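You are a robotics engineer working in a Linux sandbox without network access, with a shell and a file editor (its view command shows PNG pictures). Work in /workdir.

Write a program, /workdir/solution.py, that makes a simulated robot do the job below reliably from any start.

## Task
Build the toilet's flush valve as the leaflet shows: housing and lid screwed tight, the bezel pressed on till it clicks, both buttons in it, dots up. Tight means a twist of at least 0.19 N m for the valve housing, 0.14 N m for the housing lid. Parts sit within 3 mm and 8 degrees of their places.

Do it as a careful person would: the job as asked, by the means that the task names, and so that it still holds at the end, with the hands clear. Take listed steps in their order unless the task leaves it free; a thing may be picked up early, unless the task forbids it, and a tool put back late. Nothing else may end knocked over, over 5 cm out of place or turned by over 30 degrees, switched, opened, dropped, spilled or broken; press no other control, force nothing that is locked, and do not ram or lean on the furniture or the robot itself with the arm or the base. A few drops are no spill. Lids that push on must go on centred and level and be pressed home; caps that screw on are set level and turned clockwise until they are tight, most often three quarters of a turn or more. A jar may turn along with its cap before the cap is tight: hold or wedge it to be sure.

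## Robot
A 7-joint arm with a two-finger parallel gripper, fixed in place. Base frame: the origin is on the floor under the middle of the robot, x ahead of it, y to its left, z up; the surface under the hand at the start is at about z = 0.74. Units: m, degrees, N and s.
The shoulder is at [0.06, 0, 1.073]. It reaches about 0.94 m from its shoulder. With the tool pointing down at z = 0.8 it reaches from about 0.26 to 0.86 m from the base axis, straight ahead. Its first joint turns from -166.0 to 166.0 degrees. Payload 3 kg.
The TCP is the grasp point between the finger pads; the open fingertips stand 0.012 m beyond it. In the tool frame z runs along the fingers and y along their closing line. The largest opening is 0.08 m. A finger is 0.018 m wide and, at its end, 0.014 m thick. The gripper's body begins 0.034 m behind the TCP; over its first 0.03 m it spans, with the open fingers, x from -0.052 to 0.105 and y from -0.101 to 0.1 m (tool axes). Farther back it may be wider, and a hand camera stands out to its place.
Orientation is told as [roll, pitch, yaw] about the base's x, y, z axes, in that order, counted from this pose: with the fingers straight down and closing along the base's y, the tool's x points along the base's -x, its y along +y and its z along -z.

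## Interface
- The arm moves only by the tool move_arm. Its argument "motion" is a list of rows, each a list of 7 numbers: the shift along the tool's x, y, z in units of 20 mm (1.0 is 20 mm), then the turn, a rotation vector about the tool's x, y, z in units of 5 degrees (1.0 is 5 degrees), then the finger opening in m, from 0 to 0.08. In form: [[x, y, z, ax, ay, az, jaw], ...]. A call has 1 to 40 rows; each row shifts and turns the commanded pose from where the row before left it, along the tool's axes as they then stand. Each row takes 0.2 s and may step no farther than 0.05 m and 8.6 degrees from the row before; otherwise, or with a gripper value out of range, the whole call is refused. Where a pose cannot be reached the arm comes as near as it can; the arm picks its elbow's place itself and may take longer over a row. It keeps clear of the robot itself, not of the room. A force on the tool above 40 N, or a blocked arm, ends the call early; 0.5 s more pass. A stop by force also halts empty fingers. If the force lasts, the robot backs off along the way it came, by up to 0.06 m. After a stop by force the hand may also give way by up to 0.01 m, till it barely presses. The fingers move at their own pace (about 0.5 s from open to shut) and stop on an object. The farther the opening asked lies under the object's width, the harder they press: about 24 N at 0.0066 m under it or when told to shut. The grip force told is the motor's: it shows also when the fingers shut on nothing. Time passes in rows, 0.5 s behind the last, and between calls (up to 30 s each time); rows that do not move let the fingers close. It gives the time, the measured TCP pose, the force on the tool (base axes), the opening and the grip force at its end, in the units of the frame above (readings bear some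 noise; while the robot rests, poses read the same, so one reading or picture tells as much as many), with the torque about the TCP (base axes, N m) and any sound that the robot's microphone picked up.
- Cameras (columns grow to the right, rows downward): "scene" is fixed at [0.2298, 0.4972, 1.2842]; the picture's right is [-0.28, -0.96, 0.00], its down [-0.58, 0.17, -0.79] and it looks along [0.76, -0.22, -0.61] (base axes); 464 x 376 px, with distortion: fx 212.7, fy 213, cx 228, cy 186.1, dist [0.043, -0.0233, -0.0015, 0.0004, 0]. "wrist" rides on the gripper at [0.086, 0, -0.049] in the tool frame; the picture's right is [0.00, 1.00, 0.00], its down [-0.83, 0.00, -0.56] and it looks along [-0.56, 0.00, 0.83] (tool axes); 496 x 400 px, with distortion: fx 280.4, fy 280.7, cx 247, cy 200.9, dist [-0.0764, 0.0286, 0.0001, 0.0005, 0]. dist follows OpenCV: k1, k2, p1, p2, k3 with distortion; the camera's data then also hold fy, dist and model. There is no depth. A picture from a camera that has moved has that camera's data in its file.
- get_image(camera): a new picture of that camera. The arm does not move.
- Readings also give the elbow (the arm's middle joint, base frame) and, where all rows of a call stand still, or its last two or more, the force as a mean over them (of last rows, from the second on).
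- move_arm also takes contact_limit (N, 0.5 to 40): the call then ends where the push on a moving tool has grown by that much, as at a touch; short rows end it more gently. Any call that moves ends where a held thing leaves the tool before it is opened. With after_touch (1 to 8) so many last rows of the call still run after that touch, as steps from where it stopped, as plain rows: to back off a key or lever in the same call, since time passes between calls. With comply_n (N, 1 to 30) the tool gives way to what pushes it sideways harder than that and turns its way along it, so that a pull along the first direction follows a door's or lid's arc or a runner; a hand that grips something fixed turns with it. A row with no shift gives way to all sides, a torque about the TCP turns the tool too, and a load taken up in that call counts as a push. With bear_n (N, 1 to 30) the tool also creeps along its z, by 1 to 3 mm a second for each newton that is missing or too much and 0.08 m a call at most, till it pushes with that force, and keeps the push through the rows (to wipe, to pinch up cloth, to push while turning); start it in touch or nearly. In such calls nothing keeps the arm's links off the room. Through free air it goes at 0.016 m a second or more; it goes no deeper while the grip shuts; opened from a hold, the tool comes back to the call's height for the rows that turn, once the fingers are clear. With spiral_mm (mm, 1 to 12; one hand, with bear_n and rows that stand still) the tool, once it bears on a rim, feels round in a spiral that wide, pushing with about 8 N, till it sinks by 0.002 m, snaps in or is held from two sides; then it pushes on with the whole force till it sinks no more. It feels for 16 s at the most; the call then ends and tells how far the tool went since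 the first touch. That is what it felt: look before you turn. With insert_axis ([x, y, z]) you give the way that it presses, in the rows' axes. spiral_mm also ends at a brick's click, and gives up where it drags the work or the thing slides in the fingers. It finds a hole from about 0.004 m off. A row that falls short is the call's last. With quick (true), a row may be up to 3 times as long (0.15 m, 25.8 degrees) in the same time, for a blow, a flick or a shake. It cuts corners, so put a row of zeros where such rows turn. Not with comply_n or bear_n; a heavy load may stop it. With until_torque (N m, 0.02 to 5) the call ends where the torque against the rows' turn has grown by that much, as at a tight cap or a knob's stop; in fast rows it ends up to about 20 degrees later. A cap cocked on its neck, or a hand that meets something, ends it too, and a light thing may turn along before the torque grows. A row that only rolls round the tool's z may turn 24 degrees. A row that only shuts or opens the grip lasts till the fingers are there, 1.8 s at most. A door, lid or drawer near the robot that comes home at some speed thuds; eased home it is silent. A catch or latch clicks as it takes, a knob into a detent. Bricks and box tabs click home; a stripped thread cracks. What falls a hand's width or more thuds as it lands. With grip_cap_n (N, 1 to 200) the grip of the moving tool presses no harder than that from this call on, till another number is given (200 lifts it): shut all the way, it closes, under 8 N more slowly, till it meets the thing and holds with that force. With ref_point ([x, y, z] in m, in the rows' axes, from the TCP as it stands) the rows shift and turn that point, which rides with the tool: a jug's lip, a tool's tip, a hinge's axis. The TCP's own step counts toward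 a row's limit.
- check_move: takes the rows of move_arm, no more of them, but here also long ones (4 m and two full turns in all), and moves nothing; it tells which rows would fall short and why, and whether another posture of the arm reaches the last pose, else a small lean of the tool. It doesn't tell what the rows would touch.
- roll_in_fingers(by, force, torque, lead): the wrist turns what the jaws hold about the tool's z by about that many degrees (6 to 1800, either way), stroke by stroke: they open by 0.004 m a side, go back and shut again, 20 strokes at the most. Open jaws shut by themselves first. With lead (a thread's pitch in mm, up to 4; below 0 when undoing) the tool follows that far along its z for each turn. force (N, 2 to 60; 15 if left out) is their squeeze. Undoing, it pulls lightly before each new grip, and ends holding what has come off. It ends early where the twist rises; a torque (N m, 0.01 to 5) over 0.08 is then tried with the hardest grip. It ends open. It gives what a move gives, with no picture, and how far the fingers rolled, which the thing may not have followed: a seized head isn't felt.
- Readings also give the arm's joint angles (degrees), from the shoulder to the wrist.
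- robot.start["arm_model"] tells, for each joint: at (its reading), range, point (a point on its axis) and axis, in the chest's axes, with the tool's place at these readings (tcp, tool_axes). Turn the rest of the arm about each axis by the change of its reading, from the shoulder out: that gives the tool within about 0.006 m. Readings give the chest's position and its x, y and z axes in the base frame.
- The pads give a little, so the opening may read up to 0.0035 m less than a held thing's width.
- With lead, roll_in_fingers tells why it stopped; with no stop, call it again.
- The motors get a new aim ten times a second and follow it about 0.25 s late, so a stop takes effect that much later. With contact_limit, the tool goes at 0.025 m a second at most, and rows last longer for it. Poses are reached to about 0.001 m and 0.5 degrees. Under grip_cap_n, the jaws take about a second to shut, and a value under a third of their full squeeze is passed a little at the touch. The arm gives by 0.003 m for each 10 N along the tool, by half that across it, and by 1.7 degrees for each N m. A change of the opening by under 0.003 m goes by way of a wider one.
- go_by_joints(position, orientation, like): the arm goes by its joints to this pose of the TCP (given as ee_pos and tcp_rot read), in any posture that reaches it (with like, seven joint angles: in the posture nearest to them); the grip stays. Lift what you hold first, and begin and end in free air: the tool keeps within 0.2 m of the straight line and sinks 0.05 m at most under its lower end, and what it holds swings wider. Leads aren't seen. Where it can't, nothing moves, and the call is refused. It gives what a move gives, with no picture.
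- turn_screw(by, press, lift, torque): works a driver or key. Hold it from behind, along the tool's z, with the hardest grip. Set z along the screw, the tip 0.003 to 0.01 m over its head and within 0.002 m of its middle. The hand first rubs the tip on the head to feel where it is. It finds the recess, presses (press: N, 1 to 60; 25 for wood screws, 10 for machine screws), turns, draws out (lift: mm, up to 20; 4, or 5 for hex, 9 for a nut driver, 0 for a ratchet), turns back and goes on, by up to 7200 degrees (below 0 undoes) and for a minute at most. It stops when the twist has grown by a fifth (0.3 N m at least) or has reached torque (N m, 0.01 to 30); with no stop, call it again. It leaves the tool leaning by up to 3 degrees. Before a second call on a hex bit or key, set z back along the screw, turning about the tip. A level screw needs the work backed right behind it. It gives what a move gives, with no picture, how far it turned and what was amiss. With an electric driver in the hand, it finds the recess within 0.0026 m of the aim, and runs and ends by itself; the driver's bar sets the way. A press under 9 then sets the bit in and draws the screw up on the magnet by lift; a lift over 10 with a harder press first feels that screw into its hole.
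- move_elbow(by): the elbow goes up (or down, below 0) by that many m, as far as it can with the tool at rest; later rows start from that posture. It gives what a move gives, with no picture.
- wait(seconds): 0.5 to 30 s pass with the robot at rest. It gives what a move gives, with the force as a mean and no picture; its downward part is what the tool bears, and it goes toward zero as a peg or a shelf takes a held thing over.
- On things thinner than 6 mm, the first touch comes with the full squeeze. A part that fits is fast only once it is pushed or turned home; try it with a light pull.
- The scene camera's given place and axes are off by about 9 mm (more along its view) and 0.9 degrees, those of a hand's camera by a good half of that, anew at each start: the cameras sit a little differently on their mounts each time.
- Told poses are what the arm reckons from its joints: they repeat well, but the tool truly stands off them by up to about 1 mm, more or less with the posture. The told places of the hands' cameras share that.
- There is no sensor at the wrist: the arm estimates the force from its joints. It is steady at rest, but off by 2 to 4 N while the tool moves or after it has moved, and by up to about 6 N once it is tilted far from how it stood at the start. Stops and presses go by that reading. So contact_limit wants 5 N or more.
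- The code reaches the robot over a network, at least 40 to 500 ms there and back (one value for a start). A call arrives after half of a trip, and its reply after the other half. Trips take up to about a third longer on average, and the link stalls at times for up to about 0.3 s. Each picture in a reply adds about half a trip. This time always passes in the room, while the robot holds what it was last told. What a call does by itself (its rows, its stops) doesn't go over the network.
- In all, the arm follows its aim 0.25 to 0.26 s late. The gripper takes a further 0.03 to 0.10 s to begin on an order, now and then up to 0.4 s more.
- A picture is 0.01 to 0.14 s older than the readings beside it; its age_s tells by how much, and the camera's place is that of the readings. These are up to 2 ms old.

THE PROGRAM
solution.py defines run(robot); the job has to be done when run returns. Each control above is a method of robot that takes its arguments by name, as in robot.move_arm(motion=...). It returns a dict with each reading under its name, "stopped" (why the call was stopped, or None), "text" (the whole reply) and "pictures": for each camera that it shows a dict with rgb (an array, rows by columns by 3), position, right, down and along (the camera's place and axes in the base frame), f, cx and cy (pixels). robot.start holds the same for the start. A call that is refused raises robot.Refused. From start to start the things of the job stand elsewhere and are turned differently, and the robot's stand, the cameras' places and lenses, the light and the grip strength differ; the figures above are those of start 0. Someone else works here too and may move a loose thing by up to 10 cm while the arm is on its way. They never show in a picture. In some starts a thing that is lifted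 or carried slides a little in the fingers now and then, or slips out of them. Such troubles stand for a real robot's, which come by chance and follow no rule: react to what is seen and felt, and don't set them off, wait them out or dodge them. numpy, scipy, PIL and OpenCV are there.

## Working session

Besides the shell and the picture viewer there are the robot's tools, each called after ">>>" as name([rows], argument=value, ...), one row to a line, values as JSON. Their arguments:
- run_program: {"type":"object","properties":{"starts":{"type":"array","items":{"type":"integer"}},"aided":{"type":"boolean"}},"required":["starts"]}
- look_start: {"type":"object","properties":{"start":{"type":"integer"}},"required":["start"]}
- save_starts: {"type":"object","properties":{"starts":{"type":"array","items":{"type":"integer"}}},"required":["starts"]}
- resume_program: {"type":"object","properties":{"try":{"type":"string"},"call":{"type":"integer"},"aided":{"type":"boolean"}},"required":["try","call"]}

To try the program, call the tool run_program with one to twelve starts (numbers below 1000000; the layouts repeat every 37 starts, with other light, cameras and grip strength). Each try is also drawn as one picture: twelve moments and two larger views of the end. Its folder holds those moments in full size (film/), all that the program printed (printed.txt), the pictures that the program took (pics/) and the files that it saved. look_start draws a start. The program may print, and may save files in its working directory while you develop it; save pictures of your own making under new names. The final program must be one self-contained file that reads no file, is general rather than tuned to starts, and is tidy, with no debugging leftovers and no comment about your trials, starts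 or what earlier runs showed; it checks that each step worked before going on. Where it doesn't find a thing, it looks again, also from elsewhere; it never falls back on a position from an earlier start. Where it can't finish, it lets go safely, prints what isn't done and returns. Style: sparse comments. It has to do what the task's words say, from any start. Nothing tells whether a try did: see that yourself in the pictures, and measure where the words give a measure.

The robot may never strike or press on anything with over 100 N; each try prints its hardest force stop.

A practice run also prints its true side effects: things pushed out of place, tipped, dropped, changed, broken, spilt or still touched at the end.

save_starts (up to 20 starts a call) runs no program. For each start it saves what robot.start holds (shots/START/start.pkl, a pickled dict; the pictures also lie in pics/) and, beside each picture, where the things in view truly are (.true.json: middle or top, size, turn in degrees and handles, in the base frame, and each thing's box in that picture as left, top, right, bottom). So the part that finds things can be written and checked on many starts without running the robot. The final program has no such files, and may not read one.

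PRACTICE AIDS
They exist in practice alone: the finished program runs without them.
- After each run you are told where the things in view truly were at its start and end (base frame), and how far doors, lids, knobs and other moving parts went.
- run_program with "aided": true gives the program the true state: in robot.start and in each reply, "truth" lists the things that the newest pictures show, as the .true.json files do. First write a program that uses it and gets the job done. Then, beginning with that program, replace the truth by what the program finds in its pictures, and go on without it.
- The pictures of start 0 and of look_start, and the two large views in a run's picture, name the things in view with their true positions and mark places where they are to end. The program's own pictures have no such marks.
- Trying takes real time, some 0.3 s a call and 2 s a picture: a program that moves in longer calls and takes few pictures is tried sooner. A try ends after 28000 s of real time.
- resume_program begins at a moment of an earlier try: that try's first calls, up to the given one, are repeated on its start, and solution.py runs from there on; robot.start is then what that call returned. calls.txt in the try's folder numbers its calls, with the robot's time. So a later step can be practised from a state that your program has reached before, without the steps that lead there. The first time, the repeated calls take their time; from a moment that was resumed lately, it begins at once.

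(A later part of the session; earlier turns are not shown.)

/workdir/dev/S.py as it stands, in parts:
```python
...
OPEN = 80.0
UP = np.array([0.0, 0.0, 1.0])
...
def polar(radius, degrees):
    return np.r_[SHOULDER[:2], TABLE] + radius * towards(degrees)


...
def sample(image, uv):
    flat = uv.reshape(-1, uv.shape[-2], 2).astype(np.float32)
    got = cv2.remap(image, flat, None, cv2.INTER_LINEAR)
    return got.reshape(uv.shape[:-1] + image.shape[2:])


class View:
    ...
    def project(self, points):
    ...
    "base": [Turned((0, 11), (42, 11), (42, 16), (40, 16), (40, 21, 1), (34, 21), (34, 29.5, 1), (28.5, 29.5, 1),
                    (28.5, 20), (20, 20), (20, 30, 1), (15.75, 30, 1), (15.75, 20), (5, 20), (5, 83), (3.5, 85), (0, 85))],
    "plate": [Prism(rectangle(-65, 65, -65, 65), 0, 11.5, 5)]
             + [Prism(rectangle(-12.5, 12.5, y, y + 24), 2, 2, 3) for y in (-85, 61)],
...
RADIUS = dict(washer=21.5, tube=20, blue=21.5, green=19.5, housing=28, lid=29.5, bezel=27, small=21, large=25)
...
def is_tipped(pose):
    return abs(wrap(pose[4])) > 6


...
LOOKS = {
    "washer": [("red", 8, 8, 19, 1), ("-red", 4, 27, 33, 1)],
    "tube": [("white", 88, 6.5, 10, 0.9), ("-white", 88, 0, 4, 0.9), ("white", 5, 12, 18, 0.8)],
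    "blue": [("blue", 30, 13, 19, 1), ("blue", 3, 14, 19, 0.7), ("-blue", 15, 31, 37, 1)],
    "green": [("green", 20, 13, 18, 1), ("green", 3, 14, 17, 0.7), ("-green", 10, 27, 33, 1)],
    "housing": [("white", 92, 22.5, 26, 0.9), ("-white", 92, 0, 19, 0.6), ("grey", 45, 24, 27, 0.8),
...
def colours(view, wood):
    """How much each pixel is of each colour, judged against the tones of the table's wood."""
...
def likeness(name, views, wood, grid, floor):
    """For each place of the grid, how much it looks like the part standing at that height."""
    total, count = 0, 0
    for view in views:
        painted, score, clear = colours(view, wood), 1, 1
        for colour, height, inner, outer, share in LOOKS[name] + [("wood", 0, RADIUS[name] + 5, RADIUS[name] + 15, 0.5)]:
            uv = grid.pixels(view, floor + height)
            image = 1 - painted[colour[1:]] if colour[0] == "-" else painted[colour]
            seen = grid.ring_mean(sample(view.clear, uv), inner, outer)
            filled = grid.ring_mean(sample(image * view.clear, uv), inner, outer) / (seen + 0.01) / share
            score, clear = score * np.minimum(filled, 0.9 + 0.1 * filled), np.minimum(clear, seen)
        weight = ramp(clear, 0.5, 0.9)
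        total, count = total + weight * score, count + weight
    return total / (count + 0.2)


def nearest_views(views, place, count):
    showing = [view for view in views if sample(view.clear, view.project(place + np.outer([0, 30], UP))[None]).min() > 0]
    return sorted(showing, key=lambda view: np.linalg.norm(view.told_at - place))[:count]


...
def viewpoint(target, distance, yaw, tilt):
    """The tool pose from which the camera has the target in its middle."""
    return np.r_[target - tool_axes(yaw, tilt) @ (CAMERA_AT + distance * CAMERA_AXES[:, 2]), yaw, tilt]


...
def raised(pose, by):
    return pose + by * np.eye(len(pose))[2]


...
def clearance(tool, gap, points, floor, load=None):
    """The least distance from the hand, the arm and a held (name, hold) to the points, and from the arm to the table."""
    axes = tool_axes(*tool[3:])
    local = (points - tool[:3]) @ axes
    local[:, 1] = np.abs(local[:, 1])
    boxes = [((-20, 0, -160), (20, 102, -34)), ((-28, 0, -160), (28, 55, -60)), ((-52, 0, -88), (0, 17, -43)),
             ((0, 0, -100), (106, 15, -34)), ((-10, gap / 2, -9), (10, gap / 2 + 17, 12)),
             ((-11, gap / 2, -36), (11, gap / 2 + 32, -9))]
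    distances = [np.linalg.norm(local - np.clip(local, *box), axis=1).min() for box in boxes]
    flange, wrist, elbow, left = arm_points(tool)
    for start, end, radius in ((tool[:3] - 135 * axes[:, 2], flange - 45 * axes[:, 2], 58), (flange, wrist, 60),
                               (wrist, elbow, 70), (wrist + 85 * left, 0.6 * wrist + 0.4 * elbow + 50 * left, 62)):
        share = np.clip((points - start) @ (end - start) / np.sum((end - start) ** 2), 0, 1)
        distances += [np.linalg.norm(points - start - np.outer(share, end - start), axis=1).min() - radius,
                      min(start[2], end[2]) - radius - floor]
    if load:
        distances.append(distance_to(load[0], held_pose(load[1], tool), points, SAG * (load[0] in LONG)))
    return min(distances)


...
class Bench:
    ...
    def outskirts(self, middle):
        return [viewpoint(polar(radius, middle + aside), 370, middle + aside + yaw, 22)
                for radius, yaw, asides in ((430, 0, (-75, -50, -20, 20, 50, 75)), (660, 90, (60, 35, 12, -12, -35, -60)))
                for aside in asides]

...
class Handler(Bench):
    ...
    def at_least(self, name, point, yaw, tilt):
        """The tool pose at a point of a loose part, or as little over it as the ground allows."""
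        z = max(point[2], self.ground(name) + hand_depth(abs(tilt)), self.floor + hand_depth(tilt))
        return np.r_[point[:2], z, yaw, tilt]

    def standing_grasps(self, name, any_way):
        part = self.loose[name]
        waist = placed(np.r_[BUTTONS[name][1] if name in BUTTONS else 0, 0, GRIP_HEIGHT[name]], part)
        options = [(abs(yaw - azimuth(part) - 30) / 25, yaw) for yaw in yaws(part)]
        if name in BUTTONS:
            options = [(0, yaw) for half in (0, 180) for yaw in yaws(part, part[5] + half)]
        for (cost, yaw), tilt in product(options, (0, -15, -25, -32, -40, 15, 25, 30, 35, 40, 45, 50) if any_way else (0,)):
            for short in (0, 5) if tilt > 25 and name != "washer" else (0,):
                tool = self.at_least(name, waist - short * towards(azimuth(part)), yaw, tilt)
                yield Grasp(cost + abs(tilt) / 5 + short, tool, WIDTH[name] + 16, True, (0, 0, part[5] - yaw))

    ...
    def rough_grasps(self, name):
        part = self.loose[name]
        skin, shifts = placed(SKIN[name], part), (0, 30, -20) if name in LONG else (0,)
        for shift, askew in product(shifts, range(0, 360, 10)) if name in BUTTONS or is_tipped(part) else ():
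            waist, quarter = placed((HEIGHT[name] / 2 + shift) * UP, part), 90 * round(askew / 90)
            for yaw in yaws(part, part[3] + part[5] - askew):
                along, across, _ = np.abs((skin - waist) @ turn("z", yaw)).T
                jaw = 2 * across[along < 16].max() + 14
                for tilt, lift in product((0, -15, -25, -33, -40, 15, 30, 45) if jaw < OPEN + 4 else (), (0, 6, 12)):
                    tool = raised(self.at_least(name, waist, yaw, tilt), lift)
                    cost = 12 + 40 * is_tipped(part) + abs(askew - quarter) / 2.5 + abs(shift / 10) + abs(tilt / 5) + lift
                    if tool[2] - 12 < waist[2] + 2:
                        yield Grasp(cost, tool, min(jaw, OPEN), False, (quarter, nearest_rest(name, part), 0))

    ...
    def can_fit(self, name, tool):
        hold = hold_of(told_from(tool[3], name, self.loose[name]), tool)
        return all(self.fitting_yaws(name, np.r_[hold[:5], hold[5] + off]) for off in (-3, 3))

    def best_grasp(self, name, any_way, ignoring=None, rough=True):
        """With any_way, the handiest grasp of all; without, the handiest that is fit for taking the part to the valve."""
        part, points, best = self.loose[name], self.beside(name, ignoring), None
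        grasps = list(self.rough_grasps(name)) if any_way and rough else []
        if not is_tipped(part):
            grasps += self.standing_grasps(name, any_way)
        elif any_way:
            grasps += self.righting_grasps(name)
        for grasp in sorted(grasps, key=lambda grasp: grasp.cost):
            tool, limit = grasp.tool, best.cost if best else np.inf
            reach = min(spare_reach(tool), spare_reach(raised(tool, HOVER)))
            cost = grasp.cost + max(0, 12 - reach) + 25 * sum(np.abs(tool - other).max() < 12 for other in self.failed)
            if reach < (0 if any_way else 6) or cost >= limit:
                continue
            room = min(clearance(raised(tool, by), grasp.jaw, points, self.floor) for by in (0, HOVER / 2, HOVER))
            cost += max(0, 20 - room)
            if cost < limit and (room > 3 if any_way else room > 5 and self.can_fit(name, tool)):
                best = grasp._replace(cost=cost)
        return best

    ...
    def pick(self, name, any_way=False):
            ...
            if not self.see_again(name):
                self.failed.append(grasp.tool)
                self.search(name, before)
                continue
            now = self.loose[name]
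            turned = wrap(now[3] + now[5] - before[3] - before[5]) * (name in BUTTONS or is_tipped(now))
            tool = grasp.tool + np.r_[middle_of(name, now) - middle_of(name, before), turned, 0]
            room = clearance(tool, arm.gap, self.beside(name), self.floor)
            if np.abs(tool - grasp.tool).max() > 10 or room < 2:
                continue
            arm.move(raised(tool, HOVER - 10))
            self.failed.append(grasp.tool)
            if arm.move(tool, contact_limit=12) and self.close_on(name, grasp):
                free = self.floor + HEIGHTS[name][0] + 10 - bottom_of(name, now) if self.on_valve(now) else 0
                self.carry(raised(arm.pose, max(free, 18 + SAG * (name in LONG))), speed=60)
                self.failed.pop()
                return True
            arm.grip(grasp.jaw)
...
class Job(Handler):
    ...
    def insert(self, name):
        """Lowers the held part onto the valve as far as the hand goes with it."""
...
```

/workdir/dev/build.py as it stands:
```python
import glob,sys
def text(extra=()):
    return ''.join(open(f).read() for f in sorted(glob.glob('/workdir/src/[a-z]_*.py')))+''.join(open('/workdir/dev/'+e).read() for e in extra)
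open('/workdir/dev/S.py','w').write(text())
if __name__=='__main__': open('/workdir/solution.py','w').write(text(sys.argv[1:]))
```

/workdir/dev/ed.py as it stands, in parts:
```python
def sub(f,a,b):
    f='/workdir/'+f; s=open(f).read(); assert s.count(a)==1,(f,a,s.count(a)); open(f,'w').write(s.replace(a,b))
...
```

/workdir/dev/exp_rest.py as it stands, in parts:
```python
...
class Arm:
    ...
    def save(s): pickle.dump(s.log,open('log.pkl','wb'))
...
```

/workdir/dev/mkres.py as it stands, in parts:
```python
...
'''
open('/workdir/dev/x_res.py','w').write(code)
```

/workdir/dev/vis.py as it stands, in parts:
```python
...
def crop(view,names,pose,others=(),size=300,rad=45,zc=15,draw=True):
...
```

```bash
cd /workdir; awk 'length>120{print FILENAME": "FNR": "length}' src/*.py; python3 -m pyflakes dev/S.py 2>&1 | head; cat dev/x_log.py; cat dev/end.py
```

```text
src/d_shapes.py: 127: 123
src/f_find.py: 46: 121
src/f_find.py: 58: 121
src/h_plan.py: 87: 121
src/i_bench.py: 41: 122
src/j_job.py: 46: 124
src/j_job.py: 76: 122
src/j_job.py: 91: 122
python3.13: No module named pyflakes


import time as _time, pickle as _pickle, traceback as _tb, sys as _sys
np.set_printoptions(suppress=True, linewidth=200, precision=2)
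_LOG=open('log.txt','w'); _N=[0]; _FITS=[]; _TRUTH={}; _JOINTS=[]
def _log(*a): print(*a,file=_LOG,flush=True)
class _Robot:
    def __init__(s,r): s._r=r; s.start=r.start
    def __getattr__(s,n):
        f=getattr(s._r,n)
        if n=='Refused': return f
        def g(**k):
            r=f(**k); _N[0]+=1
            if n=='get_image':
                for t in r.get('truth',()): _TRUTH[t['name']]=t
                return r
            _JOINTS.append((_N[0],r['ee_pos'],r['tcp_rot'],r['joint angles']))
            o={a:b for a,b in k.items() if a!='motion'}
            still=n=='move_arm' and not np.any(np.array(k['motion'])[:,:6])
            ex=[l for l in r['text'].split('\n') if l.split(':')[0] not in('t','ee_pos','tcp_rot','wrist_force','torque','finger_gap','grasp_force','joint angles','elbow','chest position','chest axes','mean force','stops so far',"joints allow a turn about the tool's z of") and l.strip()]
            if not(still and not o and not ex):
                _log(f'  #{_N[0]} t={r.get("t",0):.0f}',n if n!='move_arm' else ('stay' if still else f'mv{len(k["motion"])}'),o or '',(1000*np.array(r['ee_pos'])).round(1),np.round(r['tcp_rot']),'F',np.round(r['wrist_force']),'Tz',r['torque'][2],'gap',round(1000*r['finger_gap'],1),r['grasp_force'],' | '.join(ex)[:300])
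            return r
        return g
_fit=fit
def fit(names,pose,views,slack,others=(),search=(),pivot=0.0):
    p,q=_fit(names,pose,views,slack,others,search,pivot); f=_sys._getframe(1)
    while f.f_code.co_name[0]=='<': f=f.f_back
    c=f.f_code.co_name
    if c not in('fit_standing','survey','rated'):
        _log(f'    fit@{c} #{_N[0]}',names,'d',p-pose,f'q={q:.2f}')
        _FITS.append((c,names,np.array(pose),p,q,[(v.n,v.gap) for v in views],slack,list(others),search,pivot))
    return p,q
_look=Arm.look
def _lk(s):
    v=_look(s); v.n=_N[0]; return v
Arm.look=_lk
def _wrap(cls,n):
    f=getattr(cls,n)
    def g(s,*a,**k):
        if n not in('make_out','best_grasp','leads','notice'): _log('>',n,*[x for x in a if isinstance(x,(str,bool))],k or '')
        try: r=f(s,*a,**k)
        except Trouble as e:
            if not hasattr(e,'seen'): e.seen=1; _log('!! trouble',e); print(f'#{_N[0]}',e)
            raise
        if n=='notice': _log('    noticed',*[f'{a}{b[[0,1,5]].round(1)}' for a,b in r.items()])
        if n=='survey': _log('    base',s.base,'leaflet',s.leaflet,'mount',s.arm.mount,'cpu',_time.process_time())
        if n=='study':
            t=[t for b,t in _TRUTH.items() if a[0] in b.split() and (a[0]!='housing' or 'lid' not in b)]; p=s.loose.get(a[0])
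            _log('    studied',a[0],r,'' if p is None else (middle_of(a[0],p).round(1),p[3:].round()),'truth',[(t['centre'],t['yaw'],t.get('tilt')) for t in t])
        if n=='make_out' and r[0]:
            _log(f'    made out q={r[0]:.2f}',middle_of(a[0],r[1]).round(),r[1][3:].round()); _FITS.append(('made',[a[0]],a[1],r[1],r[0],[(v.n,v.gap) for v in a[2]],None,s.around()+list(s.loose.items()),(),0))
        if n=='best_grasp' and r and 'rough' not in k: _log('    grasp',round(r.cost),r.tool.round(),r.square,np.round(r.rest))
        if n=='leads': _log('    leads',*[p[:2].round() for p in r])
        return r
    setattr(cls,n,g)
for _n in 'survey notice search pick set_down insert inspect screw add study make_out best_grasp leads put_on tidy_up withdraw shove'.split():
    if hasattr(Job,_n): _wrap(Job,_n)
_init=Job.__init__; _JOB=[]
def _i(s,r): _init(s,r); _JOB.append(s)
Job.__init__=_i
_run=run
def run(robot):
    try: _run(_Robot(robot))
    except Exception: _log(_tb.format_exc()); print(_tb.format_exc().splitlines()[-1])
    j=_JOB[0]; _log('end cpu',_time.process_time())
    _pickle.dump(dict(fits=_FITS,mount=j.arm.mount,floor=j.floor,wood=j.wood,base=j.base,leaflet=j.leaflet,loose=j.loose,built=j.built,joints=_JOINTS),open('state.pkl','wb'))
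# end.py "0NN_*": one line per run
import glob,sys,re
for d in sorted(glob.glob(f'/workdir/runs/{sys.argv[1]}')):
    L=open(d+'/log.txt').read()
    print(d.split('/')[-1],'drops',L.count('** dropped'),'slips',L.count('slipped out')-L.count('** dropped'),'shoves',L.count('> shove'),'stops',L.count('passed its limit'),'searches',L.count('> search'),[l[11:50] for l in L.split('\n') if l.startswith('!!') and 'slipped' not in l][:3], 'TB' if 'Traceback' in L else '')
```

```bash
cd /workdir/dev; cat ed.py; cat mkres.py; cat > /tmp/t.py <<'EOF'
import sys; sys.path.insert(0,'/workdir/dev')
from ed import *
sub('src/d_shapes.py','''                    (28.5, 20), (20, 20), (20, 30, 1), (15.75, 30, 1), (15.75, 20), (5, 20), (5, 83), (3.5, 85), (0, 85))],''','''                    (28.5, 20), (20, 20), (20, 30, 1), (15.75, 30, 1), (15.75, 20), (5, 20), (5, 83), (3.5, 85),
                    (0, 85))],''')
sub('src/f_find.py','''    total, count = 0, 0
    for view in views:
        painted, score, clear = colours(view, wood), 1, 1
        for colour, height, inner, outer, share in LOOKS[name] + [("wood", 0, RADIUS[name] + 5, RADIUS[name] + 15, 0.5)]:''','''    rings, total, count = LOOKS[name] + [("wood", 0, RADIUS[name] + 5, RADIUS[name] + 15, 0.5)], 0, 0
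    for view in views:
        painted, score, clear = colours(view, wood), 1, 1
        for colour, height, inner, outer, share in rings:''')
sub('src/f_find.py','''    showing = [view for view in views if sample(view.clear, view.project(place + np.outer([0, 30], UP))[None]).min() > 0]''','''    ends = place + np.outer([0, 30], UP)
    showing = [view for view in views if sample(view.clear, view.project(ends)[None]).min() > 0]''')
sub('src/h_plan.py','''"""The least distance from the hand, the arm and a held (name, hold) to the points, and from the arm to the table."""''','''"""The least distance from hand, arm and a held (name, hold) to the points, and from the arm to the table."""''')
sub('src/i_bench.py','''        return [viewpoint(polar(radius, middle + aside), 370, middle + aside + yaw, 22)
                for radius, yaw, asides in ((430, 0, (-75, -50, -20, 20, 50, 75)), (660, 90, (60, 35, 12, -12, -35, -60)))
                for aside in asides]''','''        arcs = ((430, 0, (-75, -50, -20, 20, 50, 75)), (660, 90, (60, 35, 12, -12, -35, -60)))
        return [viewpoint(polar(radius, middle + aside), 370, middle + aside + yaw, 22)
                for radius, yaw, asides in arcs for aside in asides]''')
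sub('src/j_job.py','''        for (cost, yaw), tilt in product(options, (0, -15, -25, -32, -40, 15, 25, 30, 35, 40, 45, 50) if any_way else (0,)):''','''        tilts = (0, -15, -25, -32, -40, 15, 25, 30, 35, 40, 45, 50) if any_way else (0,)
        for (cost, yaw), tilt in product(options, tilts):''')
sub('src/j_job.py','''                for tilt, lift in product((0, -15, -25, -33, -40, 15, 30, 45) if jaw < OPEN + 4 else (), (0, 6, 12)):
                    tool = raised(self.at_least(name, waist, yaw, tilt), lift)
                    cost = 12 + 40 * is_tipped(part) + abs(askew - quarter) / 2.5 + abs(shift / 10) + abs(tilt / 5) + lift
''','''                least = 12 + 40 * is_tipped(part) + abs(askew - quarter) / 2.5 + abs(shift / 10)
                for tilt, lift in product((0, -15, -25, -33, -40, 15, 30, 45) if jaw < OPEN + 4 else (), (0, 6, 12)):
                    tool, cost = raised(self.at_least(name, waist, yaw, tilt), lift), least + abs(tilt / 5) + lift
''')
sub('src/j_job.py','''"""With any_way, the handiest grasp of all; without, the handiest that is fit for taking the part to the valve."""''','''"""With any_way, the handiest grasp of all; without, the handiest with which the part can be fitted."""''')
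sub('src/j_job.py','''            if np.abs(tool - grasp.tool).max() > 10 or room < 2:
''','''            if np.abs(tool - grasp.tool).max() > 10 or room < 2 or not (any_way or self.can_fit(name, tool)):
''')
EOF
python3 /tmp/t.py; cd /workdir; awk 'length>120{print FILENAME": "FNR": "length}' src/*.py; cat > /tmp/unused.py <<'EOF'
import ast,re,collections
src=open('/workdir/dev/S.py').read(); t=ast.parse(src)
names=collections.Counter(re.findall(r'[A-Za-z_]\w*',src))
for n in ast.walk(t):
    if isinstance(n,(ast.FunctionDef,ast.ClassDef)) and names[n.name]<2: print('def',n.name)
    if isinstance(n,ast.FunctionDef):
        st=[x.id for x in ast.walk(n) if isinstance(x,ast.Name) and isinstance(x.ctx,ast.Store)]+[a.arg for a in n.args.args]
        ld={x.id for x in ast.walk(n) if isinstance(x,ast.Name) and isinstance(x.ctx,ast.Load)}
        u=[s for s in set(st) if s not in ld and s not in('_','self')]
        if u: print(n.name,u)
print([k for k,v in names.items() if v==1 and k.isupper()])
at=collections.Counter((x.attr,type(x.ctx).__name__) for x in ast.walk(t) if isinstance(x,ast.Attribute))
print([a for a,c in at if c=='Store' and (a,'Load') not in at])
for n in t.body:
    if isinstance(n,(ast.Import,ast.ImportFrom)):
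        for a in n.names:
            if names[a.asname or a.name]<2: print('imp',a.name)
EOF
cd dev; python3 build.py x_log.py; python3 /tmp/unused.py; grep -n "#34[0-9] \|^> \|!!" /workdir/runs/035_start69/log.txt | sed -n 1,200p | grep -n -B3 -A8 "#342" | cut -c1-200
```

```text
def sub(f,a,b):
    f='/workdir/'+f; s=open(f).read(); assert s.count(a)==1,(f,a,s.count(a)); open(f,'w').write(s.replace(a,b))
def between(f,a,b,new):
    f='/workdir/'+f; s=open(f).read(); i=s.index(a); j=s.index(b,i) if b else len(s); open(f,'w').write(s[:i]+new+s[j:])
# mkres.py RUN [code]: dev build that goes on from the end state of RUN
import pickle,sys,subprocess,numpy as np
st=pickle.load(open(f'/workdir/runs/{sys.argv[1]}/state.pkl','rb'))
def r(v): return '{'+','.join(f'{k!r}:{r(x)}' for k,x in v.items())+'}' if isinstance(v,dict) else f'np.array({np.array(v).tolist()})'
code=f'''

def _sv(s):
    s.arm.mount[:]={r(st['mount'])}; s.floor={float(st['floor'])}; s.wood={r(st['wood'])}; s.base={r(st['base'])}; s.leaflet={r(st['leaflet'])}
    s.sureness={{n:1 for n in ORDER}}; s.loose={r(st['loose'])}; s.built={r(st['built'])}
    s.table=Grid(polar(550,azimuth(s.base)),700,2.0); s.bare=np.float32(s.table.xy[...,0]>330); s.arm.look()
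    {sys.argv[2] if len(sys.argv)>2 else 'pass'}
Job.survey=_sv
_add=Job.add
Job.add=lambda s,n: None if n in s.built else _add(s,n)
'''
open('/workdir/dev/x_res.py','w').write(code)
def run
['INTER_LINEAR', 'MORPH_CLOSE', 'TM_CCOEFF_NORMED', 'CC_STAT_AREA', 'TCP']
[]
55-395:  #340 t=575 mv2  [526.2  70.5 947.1] [ 0.  0. 51.] F [ 1. -1.  0.] Tz -0.07 gap 0.0 32.3 
56-396:!! trouble the lid slipped out
57-397:> tidy_up 
58:398:  #342 t=578 stay {'grip_cap_n': 200} [526.1  70.5 947.1] [ 0.  0. 51.] F [ 1. -1.  0.] Tz -0.07 gap 79.6 0.1 
59-399:> search lid 
60-400:  #343 t=581 mv9  [ 507.    67.6 1032.8] [ 0. 22.  9.] F [1. 1. 0.] Tz 0.04 gap 79.6 0.0 
61-401:  #346 t=586 mv14  [ 528.9   51.5 1033.2] [ 0. 22. 99.] F [-1.  1.  1.] Tz 0.15 gap 79.6 0.1 
62-402:  #349 t=591 mv14  [ 544.9   73.6 1033.1] [   0.   22. -171.] F [ 0. -0.  1.] Tz 0.21 gap 79.6 0.0 
63-408:> study lid 
64-417:> put_on lid 
65-421:> pick lid 
66-422:> pick lid {'any_way': True}
```

```bash
cd /workdir/dev; python3 - <<'EOF'
s=open('x_log.py').read()
if 'CPU guard' not in s:
    s=s.replace("            r=f(**k); _N[0]+=1\n","            if _time.process_time()>1100: raise RuntimeError('CPU guard')\n            r=f(**k); _N[0]+=1\n")
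    open('x_log.py','w').write(s)
EOF
python3 mkres.py 035_start69 "s.loose.pop('lid',None); s.fallen['lid']=np.array([526,71,740.])"; cut -c1-900 x_res.py | sed -n 4,6p; python3 build.py x_log.py x_res.py; sed -n 405,440p /workdir/runs/035_start69/log.txt | cut -c1-170; grep -c "> pick [bsl][eml][za]" /workdir/runs/035_start69/log.txt
```

```text
    s.arm.mount[:]=np.array([-1.0638413913450047, 2.0460215334430796, 2.3687673231857906, 0.7087249828697868, 0.06181883988088996, -0.013632756158370354]); s.floor=740.1640713410574; s.wood=np.array([4.991922855377197, 0.35404443740844727, 0.03248023986816406]); s.base=np.array([599.1302858344174, 101.54790733734337, 740.1640711776349, 4.3617341312826136e-10, 3.019792364780068e-08, 0.21593993147636192]); s.leaflet=np.array([836.0, 136.0, 6.645663344960324])
    s.sureness={n:1 for n in ORDER}; s.loose={'bezel':np.array([623.4018367909638, 356.72862125680354, 740.1640713533073, 5.587572918984722e-10, -3.8707598059366474e-10, 248.04623910562088]),'small':np.array([597.0437647280544, 511.3641764621331, 740.1640713380968, -1.8094076095655256e-10, -1.8048647595700615e-09, 309.39440961644067]),'large':np.array([586.0468883436644, -242.50531730353734, 740.1640713530309, 3.818157043879719e-10, -3.984625894997938e-09, 101.49823777690847]),'lid':np.array([473.5861674508205, 12.776442771349144, 772.5792897712194, 162.0020751548879, 125.0000000459689, 4.8045174687836776e-11])}; s.built={'washer':np.array([599.1302858344174, 101.54790733734337, 770.1640713410574, 0.0, 0.0, -89.78406006852364]),'tube':np.array([599.1302858344174, 101.54790733734337, 778.1640713410574, 0.0, 0.0, -89.78406006852364]),'blue':np.array([599.1302858344174, 101.54790733734337, 
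    s.table=Grid(polar(550,azimuth(s.base)),700,2.0); s.bare=np.float32(s.table.xy[...,0]>330); s.arm.look()
    leads [439.  61.]
    noticed
    made out q=0.49 [436.  63. 763.] [162. 125.  -0.]
> study lid 
  #353 t=604 mv9  [497.   72.2 899.3] [   0.   -5. -171.] F [ 1.  1. -0.] Tz 0.11 gap 79.6 0.0 
  #356 t=608 mv14  [446.5   1.7 899. ] [  0.  -5. 100.] F [-0.  2.  0.] Tz 0.02 gap 79.6 0.1 
  #359 t=613 mv14  [375.8  51.8 898.9] [ 0. -5.  9.] F [2. 2. 0.] Tz -0.13 gap 79.6 0.1 
  #362 t=618 mv14  [425.5 123.  899.5] [  0.  -5. -81.] F [ 1. -0.  0.] Tz -0.08 gap 79.6 0.0 
    leads [441.  61.]
    made out q=0.44 [435.  63. 763.] [161. 125.   0.]
    made out q=0.44 [435.  63. 763.] [161. 125.   0.]
    studied lid True (array([435.3,  62.6, 762.8]), array([161., 125.,   0.])) truth []
> put_on lid 
    grasp 0 [623. 357. 771.  62.   0.] True [  0.   0. 186.]
    grasp 0 [600. 508. 769. -51.   0.] True [  0.   0. 360.]
    grasp 0 [ 588. -250.  769.  101.    0.] True [0. 0. 0.]
> pick lid 
> pick lid {'any_way': True}
    grasp 52 [435.  63. 763. 161.   0.] False [  0 125   0]
  #365 t=630 stay {'grip_cap_n': 200} [425.5 122.9 899.6] [  0.  -5. -81.] F [ 1. -1.  1.] Tz -0.03 gap 72.6 0.0 
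  #366 t=638 mv34  [435.6  61.4 827.7] [  0.  -0. 161.] F [-1.  0.  1.] Tz 0.0 gap 72.6 0.0 
    noticed
    fit@see_again #368 ['lid'] d [ 0.13  0.02  0.    0.85  0.   -0.  ] q=0.43
  #369 t=640 mv1  [435.2  61.6 817.4] [  0.   0. 161.] F [-0. -1.  1.] Tz 0.18 gap 72.6 0.0 
  #370 t=643 mv2 {'contact_limit': 12} [435.2  61.8 761.9] [  0.   0. 162.] F [-0.  0.  1.] Tz 0.1 gap 72.6 0.1 
  #371 t=645 stay {'grip_cap_n': 200} [435.1  61.9 762. ] [  0.   0. 162.] F [-0.  0.  1.] Tz 0.1 gap 57.7 41.5 
  #374 t=648 mv2  [435.2  61.8 779.9] [  0.   0. 162.] F [-1.  0. -0.] Tz 0.0 gap 57.7 41.7 
> tidy_up 
> set_down 
  #375 t=679 mv4  [460.6  16.4 797.3] [  0.   0. 162.] F [-2.  1. -0.] Tz -0.09 gap 57.7 42.1 
  #376 t=682 mv2 {'contact_limit': 7} [460.   16.9 762.1] [  0.   0. 162.] F [ 1. -2.  0.] Tz 0.04 gap 57.7 42.2 stopped in row 2: the force on the tool changed by as muc
  #377 t=683 stay {'grip_cap_n': 200} [460.   16.9 762.1] [  0.   0. 162.] F [ 0. -1.  0.] Tz -0.07 gap 71.7 0.0 
  #378 t=685 mv4  [459.9  16.9 825.9] [  0.   0. 162.] F [ 0.  0. -0.] Tz -0.08 gap 71.7 0.0 
> study lid 
  #379 t=687 mv6  [523.7  19.9 898.9] [  -0.   -5. -177.] F [-0.  1.  0.] Tz 0.02 gap 71.7 0.0 
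  #382 t=692 mv14  [463.3 -44.7 899.4] [-0. -5. 92.] F [ 1. -0. -1.] Tz -0.1 gap 71.7 0.0 
0
```

>>> resume_program(try="035_start69", call=342)

```text
start 69: the program ran to its end; ended at 1277 s after 342 calls; force stops 0; side effects: none; picture: runs/036_start69/film.png
truly, at the start (base frame, m): seal washer middle [0.436, 0.296, 0.744], turned 99.0 degrees; overflow tube middle [0.558, -0.051, 0.784], turned -176.0 degrees; blue float middle [0.558, 0.244, 0.755], turned 166.0 degrees; green float middle [0.432, -0.087, 0.75], turned 57.0 degrees; large flush button middle [0.595, -0.246, 0.753], turned 42.0 degrees; small flush button middle [0.598, 0.511, 0.753], turned -49.0 degrees; valve housing middle [0.714, 0.292, 0.786], turned -101.0 degrees; housing lid middle [0.455, 0.13, 0.757], turned -38.0 degrees; button bezel middle [0.624, 0.356, 0.757], turned -112.0 degrees
truly, at the end (base frame, m): seal washer middle [0.6, 0.1, 0.774], turned 102.0 degrees; blue float middle [0.599, 0.101, 0.798], turned -152.0 degrees; green float middle [0.599, 0.101, 0.823], turned 54.0 degrees; large flush button middle [0.599, 0.09, 0.892], turned -90.0 degrees; small flush button middle [0.599, 0.115, 0.892], turned -91.0 degrees; valve housing middle [0.6, 0.1, 0.806], turned 92.0 degrees; housing lid middle [0.6, 0.1, 0.857], turned -123.0 degrees; button bezel middle [0.6, 0.1, 0.878], turned -90.0 degrees
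#162 the bezel slipped out
#220 the bezel slipped out
The valve is built.
```

```bash
cd /workdir; ls runs | tail -3; python3 dev/end.py "036_*"; grep -n "^> \|!!\|end cpu" runs/036_start69/log.txt | awk -F: '{printf "%s;",$2}' | cut -c1-1500; echo; awk 'length>120{print FILENAME": "FNR": "length}' src/*.py; grep -n "can_fit" src/j_job.py
```

```text
035_start70
035_start71
036_start69
036_start69 drops 0 slips 2 shoves 0 stops 0 searches 3 [] 
> add lid ;> tidy_up ;> search lid ;> study lid ;> put_on lid ;> pick lid ;> pick lid {'any_way';> tidy_up ;> set_down ;> study lid ;> pick lid ;> pick lid {'any_way';> tidy_up ;> set_down ;> pick lid ;> insert lid ;> screw lid ;> inspect lid ;> add bezel ;> tidy_up ;> put_on bezel ;> pick bezel ;> insert bezel ;!! trouble the bezel slipped out;> tidy_up ;> search bezel ;> study bezel ;> put_on bezel ;> pick bezel ;> pick bezel {'any_way';> tidy_up ;> set_down ;> pick bezel ;> insert bezel ;!! trouble the bezel slipped out;> tidy_up ;> search bezel ;> study bezel ;> put_on bezel ;> pick bezel ;> insert bezel ;> inspect bezel ;> add small ;> tidy_up ;> put_on small ;> pick small ;> insert small ;> inspect small ;> add large ;> tidy_up ;> put_on large ;> pick large ;> insert large ;> inspect large ;> withdraw ;end cpu 220.263901673;

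87:    def can_fit(self, name, tool):
107:            if cost < limit and (room > 3 if any_way else room > 5 and self.can_fit(name, tool)):
151:            if np.abs(tool - grasp.tool).max() > 10 or room < 2 or not (any_way or self.can_fit(name, tool)):
```

View /workdir/runs/036_start69/film.png

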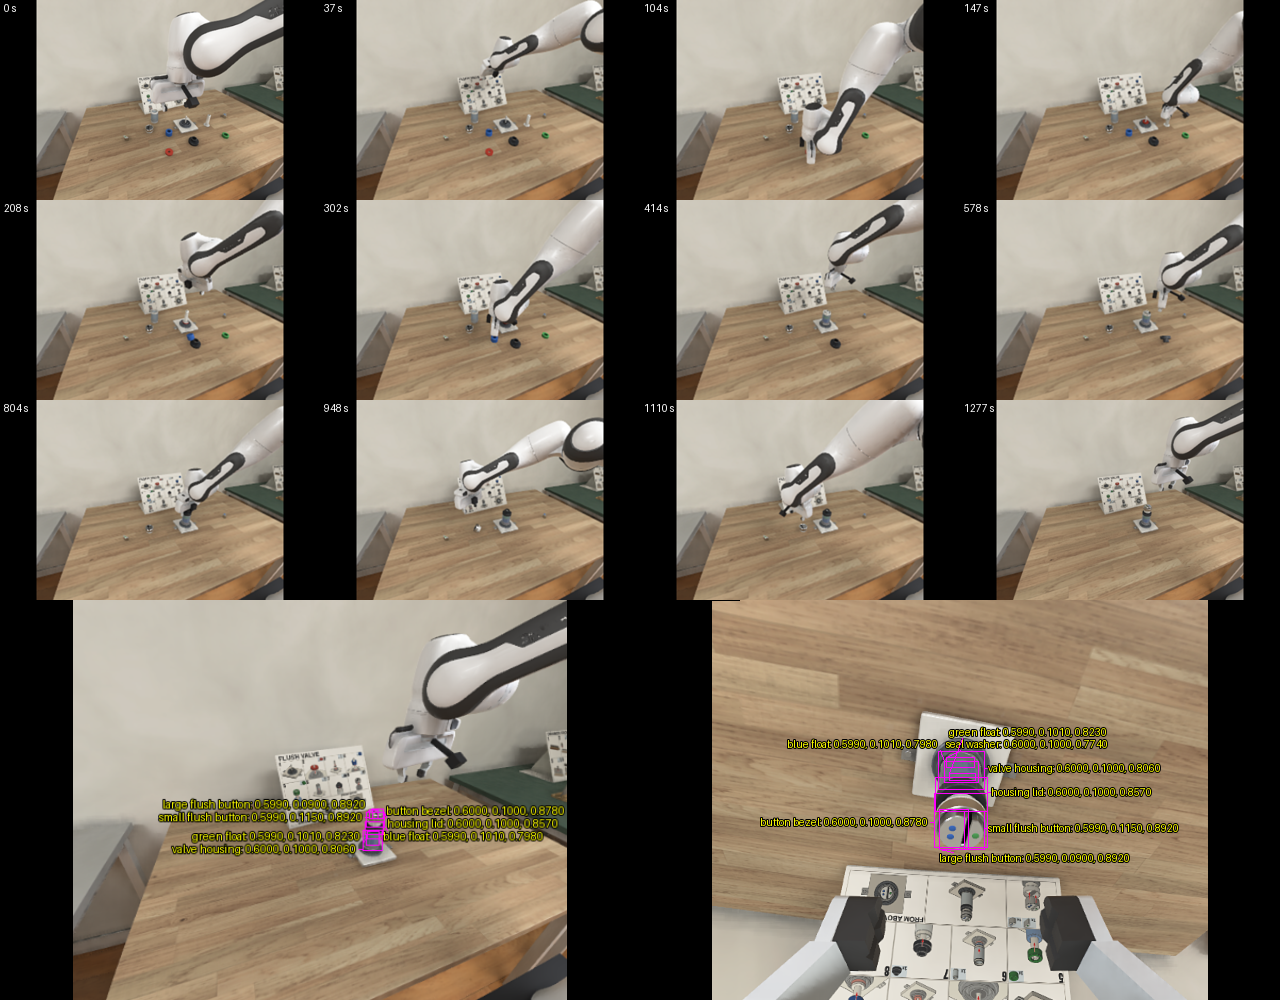

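```bash
cd /workdir; rm -rf src_v3; cp -r src src_v3; cd dev; python3 build.py; cd ..; wc -l solution.py; grep -c "_log\|pickle\|open(" solution.py; tail -12 solution.py; grep -n "#" solution.py | cut -c1-160
```

```text
1756 solution.py
0


def run(robot):
    job = Job(robot)
    try:
        job.survey()
        for name in ORDER:
            job.add(name)
        print("The valve is built.")
    except (Trouble, robot.Refused) as trouble:
        print(f"Stopped: {trouble}. Not fitted: {', '.join(name for name in ORDER if name not in job.built)}.")
    job.withdraw()
396:# Along the bezel's x: a button's origin from the bezel's middle, and its flat ends from that origin.
401:# The tilts at which each part may come to rest after a fall, and where along its axis it is then gripped.
405:# From how far off upright each part, let go, still comes to stand.
547:# Rings that each part fills: colour ("-" for any other), height, inner and outer radius, share expected.
562:# Coloured points that tell a part's top from its foot.
819:# Extra room under a long part, which may slide a good way down in the fingers.
975:# Heights of each part's foot over the table: where it meets the valve, where it is let go, where it ends.
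1241:# How far over its foot each standing part is gripped, and how wide it is there.
1246:# A square grasp has the pads flat on the part, so that it can be turned and fitted; any other only moves it.
1247:# rest is how the part is to lie once put down: yaw from the tool's, tilt and spin.
```

>>> run_program(starts=[100,101,102,103,104,105,106,107,108,109])

```text
start 100: the program ran to its end; ended at 704 s after 471 calls; force stops 0; side effects: none; picture: runs/037_start100/film.png
truly, at the start (base frame, m): seal washer middle [0.578, 0.449, 0.744], turned 51.0 degrees; overflow tube middle [0.597, -0.282, 0.784], turned 25.0 degrees; blue float middle [0.729, 0.198, 0.755], turned -170.0 degrees; green float middle [0.671, -0.095, 0.75], turned -113.0 degrees; large flush button middle [0.802, -0.195, 0.753], turned -60.0 degrees; small flush button middle [0.585, 0.277, 0.753], turned -158.0 degrees; valve housing middle [0.814, 0.441, 0.786], turned 81.0 degrees; housing lid middle [0.566, -0.04, 0.757], turned 63.0 degrees; button bezel middle [0.454, 0.191, 0.757], turned -149.0 degrees
truly, at the end (base frame, m): seal washer middle [0.601, 0.1, 0.774], turned 52.0 degrees; blue float middle [0.6, 0.1, 0.798], turned -170.0 degrees; green float middle [0.601, 0.1, 0.823], turned -113.0 degrees; large flush button middle [0.6, 0.09, 0.892], turned -89.0 degrees; small flush button middle [0.599, 0.115, 0.892], turned -89.0 degrees; valve housing middle [0.6, 0.1, 0.806], turned -69.0 degrees; housing lid middle [0.6, 0.1, 0.857], turned 63.0 degrees; button bezel middle [0.6, 0.1, 0.878], turned -90.0 degrees
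The valve is built.

start 101: the program ran to its end; ended at 630 s after 413 calls; force stops 0; side effects: none; picture: runs/037_start101/film.png
truly, at the start (base frame, m): seal washer middle [0.534, 0.316, 0.744], turned -58.0 degrees; overflow tube middle [0.448, -0.154, 0.784], turned -112.0 degrees; blue float middle [0.713, 0.058, 0.755], turned -71.0 degrees; green float middle [0.571, -0.222, 0.75], turned -79.0 degrees; large flush button middle [0.719, -0.017, 0.753], turned 142.0 degrees; small flush button middle [0.372, 0.117, 0.753], turned 166.0 degrees; valve housing middle [0.489, 0.4, 0.786], turned -156.0 degrees; housing lid middle [0.701, -0.216, 0.757], turned -152.0 degrees; button bezel middle [0.754, 0.281, 0.757], turned 131.0 degrees
truly, at the end (base frame, m): seal washer middle [0.6, 0.0, 0.774], turned -57.0 degrees; blue float middle [0.6, 0.0, 0.798], turned -71.0 degrees; green float middle [0.599, -0.001, 0.823], turned -81.0 degrees; large flush button middle [0.601, -0.011, 0.892], turned -89.0 degrees; small flush button middle [0.6, 0.016, 0.892], turned -91.0 degrees; valve housing middle [0.6, 0.0, 0.806], turned 26.0 degrees; housing lid middle [0.6, 0.0, 0.857], turned -153.0 degrees; button bezel middle [0.6, 0.0, 0.878], turned -90.0 degrees
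The valve is built.

start 102: the program ran to its end; ended at 603 s after 426 calls; force stops 0; side effects: none; picture: runs/037_start102/film.png
truly, at the start (base frame, m): seal washer middle [0.647, -0.103, 0.744], turned 54.0 degrees; overflow tube middle [0.6, -0.245, 0.784], turned 93.0 degrees; blue float middle [0.722, 0.232, 0.755], turned 63.0 degrees; green float middle [0.397, 0.028, 0.75], turned -93.0 degrees; large flush button middle [0.748, 0.005, 0.753], turned -62.0 degrees; small flush button middle [0.437, 0.363, 0.753], turned 45.0 degrees; valve housing middle [0.466, 0.134, 0.786], turned 84.0 degrees; housing lid middle [0.392, -0.11, 0.757], turned 164.0 degrees; button bezel middle [0.738, 0.098, 0.757], turned 52.0 degrees
truly, at the end (base frame, m): seal washer middle [0.6, 0.1, 0.774], turned 55.0 degrees; blue float middle [0.6, 0.1, 0.798], turned 64.0 degrees; green float middle [0.6, 0.101, 0.823], turned -93.0 degrees; large flush button middle [0.6, 0.091, 0.892], turned -91.0 degrees; small flush button middle [0.6, 0.116, 0.892], turned -90.0 degrees; valve housing middle [0.6, 0.1, 0.806], turned -94.0 degrees; housing lid middle [0.6, 0.1, 0.857], turned 163.0 degrees; button bezel middle [0.6, 0.1, 0.878], turned -90.0 degrees
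The valve is built.

start 103: the program ran to its end; ended at 707 s after 429 calls; force stops 0; side effects: none; picture: runs/037_start103/film.png
truly, at the start (base frame, m): seal washer middle [0.489, 0.056, 0.744], turned 104.0 degrees; overflow tube middle [0.436, 0.238, 0.784], turned -22.0 degrees; blue float middle [0.473, 0.386, 0.755], turned -152.0 degrees; green float middle [0.7, -0.035, 0.75], turned 89.0 degrees; large flush button middle [0.626, -0.025, 0.753], turned 65.0 degrees; small flush button middle [0.704, 0.608, 0.753], turned 179.0 degrees; valve housing middle [0.677, 0.479, 0.786], turned -168.0 degrees; housing lid middle [0.463, -0.078, 0.757], turned -82.0 degrees; button bezel middle [0.682, 0.307, 0.757], turned 134.0 degrees
truly, at the end (base frame, m): seal washer middle [0.6, 0.151, 0.774], turned 102.0 degrees; blue float middle [0.601, 0.151, 0.798], turned -149.0 degrees; green float middle [0.6, 0.15, 0.823], turned 88.0 degrees; large flush button middle [0.6, 0.141, 0.892], turned -90.0 degrees; small flush button middle [0.6, 0.166, 0.892], turned -90.0 degrees; valve housing middle [0.6, 0.15, 0.806], turned 9.0 degrees; housing lid middle [0.6, 0.15, 0.857], turned -80.0 degrees; button bezel middle [0.6, 0.15, 0.878], turned -90.0 degrees
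The valve is built.

start 104: the program ran to its end; ended at 903 s after 493 calls; force stops 0; side effects: none; picture: runs/037_start104/film.png
truly, at the start (base frame, m): seal washer middle [0.655, -0.138, 0.744], turned -67.0 degrees; overflow tube middle [0.737, -0.352, 0.784], turned 178.0 degrees; blue float middle [0.714, -0.056, 0.755], turned 178.0 degrees; green float middle [0.407, -0.369, 0.75], turned -87.0 degrees; large flush button middle [0.347, -0.563, 0.753], turned -175.0 degrees; small flush button middle [0.851, -0.358, 0.753], turned 8.0 degrees; valve housing middle [0.553, -0.243, 0.786], turned 55.0 degrees; housing lid middle [0.637, -0.517, 0.757], turned -71.0 degrees; button bezel middle [0.846, -0.173, 0.757], turned -114.0 degrees
truly, at the end (base frame, m): seal washer middle [0.601, -0.389, 0.774], turned -89.0 degrees; blue float middle [0.601, -0.389, 0.798], turned -178.0 degrees; green float middle [0.601, -0.389, 0.823], turned -95.0 degrees; large flush button middle [0.594, -0.396, 0.892], turned -135.0 degrees; small flush button middle [0.613, -0.379, 0.892], turned -136.0 degrees; valve housing middle [0.601, -0.389, 0.806], turned -124.0 degrees; housing lid middle [0.601, -0.389, 0.857], turned -70.0 degrees; button bezel middle [0.601, -0.389, 0.878], turned -135.0 degrees
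The valve is built.

start 105: the program ran to its end; ended at 643 s after 419 calls; force stops 0; side effects: none; picture: runs/037_start105/film.png
truly, at the start (base frame, m): seal washer middle [0.773, 0.329, 0.744], turned 146.0 degrees; overflow tube middle [0.699, 0.171, 0.784], turned 164.0 degrees; blue float middle [0.561, 0.341, 0.755], turned 47.0 degrees; green float middle [0.642, 0.064, 0.75], turned 18.0 degrees; large flush button middle [0.555, 0.073, 0.753], turned -63.0 degrees; small flush button middle [0.701, 0.285, 0.753], turned 145.0 degrees; valve housing middle [0.455, 0.176, 0.786], turned 13.0 degrees; housing lid middle [0.457, 0.053, 0.757], turned 126.0 degrees; button bezel middle [0.582, 0.467, 0.757], turned -12.0 degrees
truly, at the end (base frame, m): seal washer middle [0.599, 0.2, 0.774], turned 156.0 degrees; blue float middle [0.6, 0.2, 0.798], turned 40.0 degrees; green float middle [0.6, 0.2, 0.823], turned 16.0 degrees; large flush button middle [0.6, 0.19, 0.892], turned -90.0 degrees; small flush button middle [0.6, 0.215, 0.892], turned -90.0 degrees; valve housing middle [0.6, 0.2, 0.806], turned -166.0 degrees; housing lid middle [0.6, 0.2, 0.857], turned 124.0 degrees; button bezel middle [0.6, 0.2, 0.878], turned -90.0 degrees
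The valve is built.

start 106: the program ran to its end; ended at 641 s after 409 calls; force stops 0; side effects: none; picture: runs/037_start106/film.png
truly, at the start (base frame, m): seal washer middle [0.436, 0.296, 0.744], turned 99.0 degrees; overflow tube middle [0.558, -0.051, 0.784], turned -176.0 degrees; blue float middle [0.558, 0.244, 0.755], turned 166.0 degrees; green float middle [0.432, -0.087, 0.75], turned 57.0 degrees; large flush button middle [0.595, -0.246, 0.753], turned 42.0 degrees; small flush button middle [0.598, 0.51, 0.753], turned -49.0 degrees; valve housing middle [0.714, 0.292, 0.786], turned -101.0 degrees; housing lid middle [0.455, 0.13, 0.757], turned -38.0 degrees; button bezel middle [0.625, 0.356, 0.757], turned -112.0 degrees
truly, at the end (base frame, m): seal washer middle [0.601, 0.1, 0.774], turned 102.0 degrees; blue float middle [0.599, 0.101, 0.798], turned 166.0 degrees; green float middle [0.599, 0.099, 0.823], turned 56.0 degrees; large flush button middle [0.601, 0.091, 0.892], turned -89.0 degrees; small flush button middle [0.6, 0.115, 0.892], turned -89.0 degrees; valve housing middle [0.6, 0.1, 0.806], turned 81.0 degrees; housing lid middle [0.6, 0.1, 0.857], turned -35.0 degrees; button bezel middle [0.6, 0.1, 0.878], turned -89.0 degrees
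The valve is built.

start 107: the program ran to its end; ended at 897 s after 524 calls; force stops 0; side effects: none; picture: runs/037_start107/film.png
truly, at the start (base frame, m): seal washer middle [0.502, 0.588, 0.744], turned 178.0 degrees; overflow tube middle [0.688, 0.422, 0.784], turned 12.0 degrees; blue float middle [0.579, 0.375, 0.755], turned -159.0 degrees; green float middle [0.723, 0.094, 0.75], turned -111.0 degrees; large flush button middle [0.48, 0.118, 0.753], turned -53.0 degrees; small flush button middle [0.746, 0.535, 0.753], turned 96.0 degrees; valve housing middle [0.593, 0.463, 0.786], turned -76.0 degrees; housing lid middle [0.485, 0.212, 0.757], turned -174.0 degrees; button bezel middle [0.781, 0.402, 0.757], turned 22.0 degrees
truly, at the end (base frame, m): seal washer middle [0.65, 0.25, 0.774], turned 178.0 degrees; blue float middle [0.65, 0.25, 0.798], turned -147.0 degrees; green float middle [0.65, 0.25, 0.823], turned -112.0 degrees; large flush button middle [0.65, 0.24, 0.892], turned -90.0 degrees; small flush button middle [0.65, 0.265, 0.892], turned -89.0 degrees; valve housing middle [0.65, 0.25, 0.806], turned 107.0 degrees; housing lid middle [0.65, 0.25, 0.857], turned -177.0 degrees; button bezel middle [0.65, 0.25, 0.878], turned -90.0 degrees
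The valve is built.

start 108: the program ran to its end; ended at 814 s after 479 calls; force stops 0; side effects: none; picture: runs/037_start108/film.png
truly, at the start (base frame, m): seal washer middle [0.775, -0.011, 0.744], turned 111.0 degrees; overflow tube middle [0.826, 0.211, 0.784], turned 133.0 degrees; blue float middle [0.562, 0.237, 0.755], turned -106.0 degrees; green float middle [0.814, 0.057, 0.75], turned 22.0 degrees; large flush button middle [0.843, -0.019, 0.753], turned 77.0 degrees; small flush button middle [0.797, 0.368, 0.753], turned 104.0 degrees; valve housing middle [0.552, 0.12, 0.786], turned -37.0 degrees; housing lid middle [0.57, -0.111, 0.757], turned -24.0 degrees; button bezel middle [0.714, 0.32, 0.757], turned 162.0 degrees
truly, at the end (base frame, m): seal washer middle [0.7, 0.15, 0.774], turned 135.0 degrees; blue float middle [0.7, 0.149, 0.798], turned -121.0 degrees; green float middle [0.7, 0.15, 0.823], turned 20.0 degrees; large flush button middle [0.7, 0.141, 0.892], turned -91.0 degrees; small flush button middle [0.7, 0.165, 0.892], turned -90.0 degrees; valve housing middle [0.7, 0.15, 0.806], turned 143.0 degrees; housing lid middle [0.7, 0.15, 0.857], turned -24.0 degrees; button bezel middle [0.7, 0.15, 0.878], turned -90.0 degrees
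The valve is built.

start 109: the program ran to its end; ended at 776 s after 442 calls; force stops 0; side effects: none; picture: runs/037_start109/film.png
truly, at the start (base frame, m): seal washer middle [0.549, 0.069, 0.744], turned -178.0 degrees; overflow tube middle [0.534, -0.109, 0.784], turned 118.0 degrees; blue float middle [0.695, 0.276, 0.755], turned -38.0 degrees; green float middle [0.82, 0.038, 0.75], turned 4.0 degrees; large flush button middle [0.696, -0.19, 0.753], turned -55.0 degrees; small flush button middle [0.77, 0.209, 0.753], turned -78.0 degrees; valve housing middle [0.842, 0.159, 0.786], turned 75.0 degrees; housing lid middle [0.904, -0.227, 0.757], turned 156.0 degrees; button bezel middle [0.593, 0.273, 0.757], turned 173.0 degrees
truly, at the end (base frame, m): seal washer middle [0.7, 0.049, 0.774], turned -176.0 degrees; blue float middle [0.7, 0.05, 0.798], turned -37.0 degrees; green float middle [0.7, 0.05, 0.823], turned 6.0 degrees; large flush button middle [0.7, 0.04, 0.892], turned -89.0 degrees; small flush button middle [0.7, 0.066, 0.892], turned -90.0 degrees; valve housing middle [0.7, 0.05, 0.806], turned -112.0 degrees; housing lid middle [0.7, 0.05, 0.857], turned -99.0 degrees; button bezel middle [0.7, 0.05, 0.878], turned -90.0 degrees
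The valve is built.
```

```bash
cd /workdir/runs; ls 037_start100 037_start100/film; ls 037_start100/pics | head -4; ls 037_start100/pics | wc -l; sed -n '1,4p;215,235p' 037_start100/calls.txt | cut -c1-260; cat 037_start100/printed.txt; cat 037_start100/pics/$(ls 037_start100/pics | grep json | tail -1) | head -c 900
```

```text
037_start100:
calls.txt
film
film.png
pics
printed.txt
solution.py

037_start100/film:
00_0s.png
01_28s.png
02_54s.png
03_104s.png
04_133s.png
05_196s.png
06_247s.png
07_305s.png
08_378s.png
09_466s.png
10_580s.png
11_704s.png
000_scene.json
000_scene.png
000_wrist.json
000_wrist.png
218
1 1.3 s move_arm
2 1.4 s get_image
3 2.2 s move_arm
4 5.2 s move_arm
215 333.8 s get_image
216 334.7 s move_arm
217 337.9 s move_arm
218 339.2 s move_arm
219 340.6 s move_arm
220 341.8 s move_arm
221 342.6 s move_arm
222 342.7 s get_image
223 346.4 s move_arm
224 347.1 s move_arm
225 347.2 s get_image
226 349.9 s move_arm
227 352.4 s move_arm
228 353.1 s move_arm
229 353.2 s get_image
230 354.5 s move_arm
231 357.3 s move_arm
232 358.1 s move_arm
233 358.1 s get_image
234 359.0 s move_arm
235 360.4 s move_arm
The valve is built.
{"position": [0.5154, 0.0737, 0.9898], "right": [-0.1822, 0.9833, 0.0032], "down": [0.8152, 0.1494, 0.5595], "along": [0.5497, 0.1046, -0.8288], "f": 280.4, "cx": 247.0, "cy": 200.9, "fy": 280.7, "dist": [-0.0764, 0.0286, 0.0001, 0.0005, 0], "model": "radial", "age_s": 0.131}
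```

```bash
cd /workdir; python3 - <<'EOF'
from PIL import Image, ImageDraw
import glob
ds=sorted(glob.glob('runs/037_*'))
S=Image.new('RGB',(5*300,2*300))
for i,d in enumerate(ds):
    p=sorted(glob.glob(d+'/pics/*wrist.png'))[-1]
    im=Image.open(p).convert('RGB').crop((138,90,358,310)).resize((300,300),Image.LANCZOS)
    ImageDraw.Draw(im).text((4,4),d[-3:],fill=(255,255,0)); S.paste(im,(i%5*300,i//5*300))
S.save('view/end037.png')
EOF
```

```text
(no output)
```

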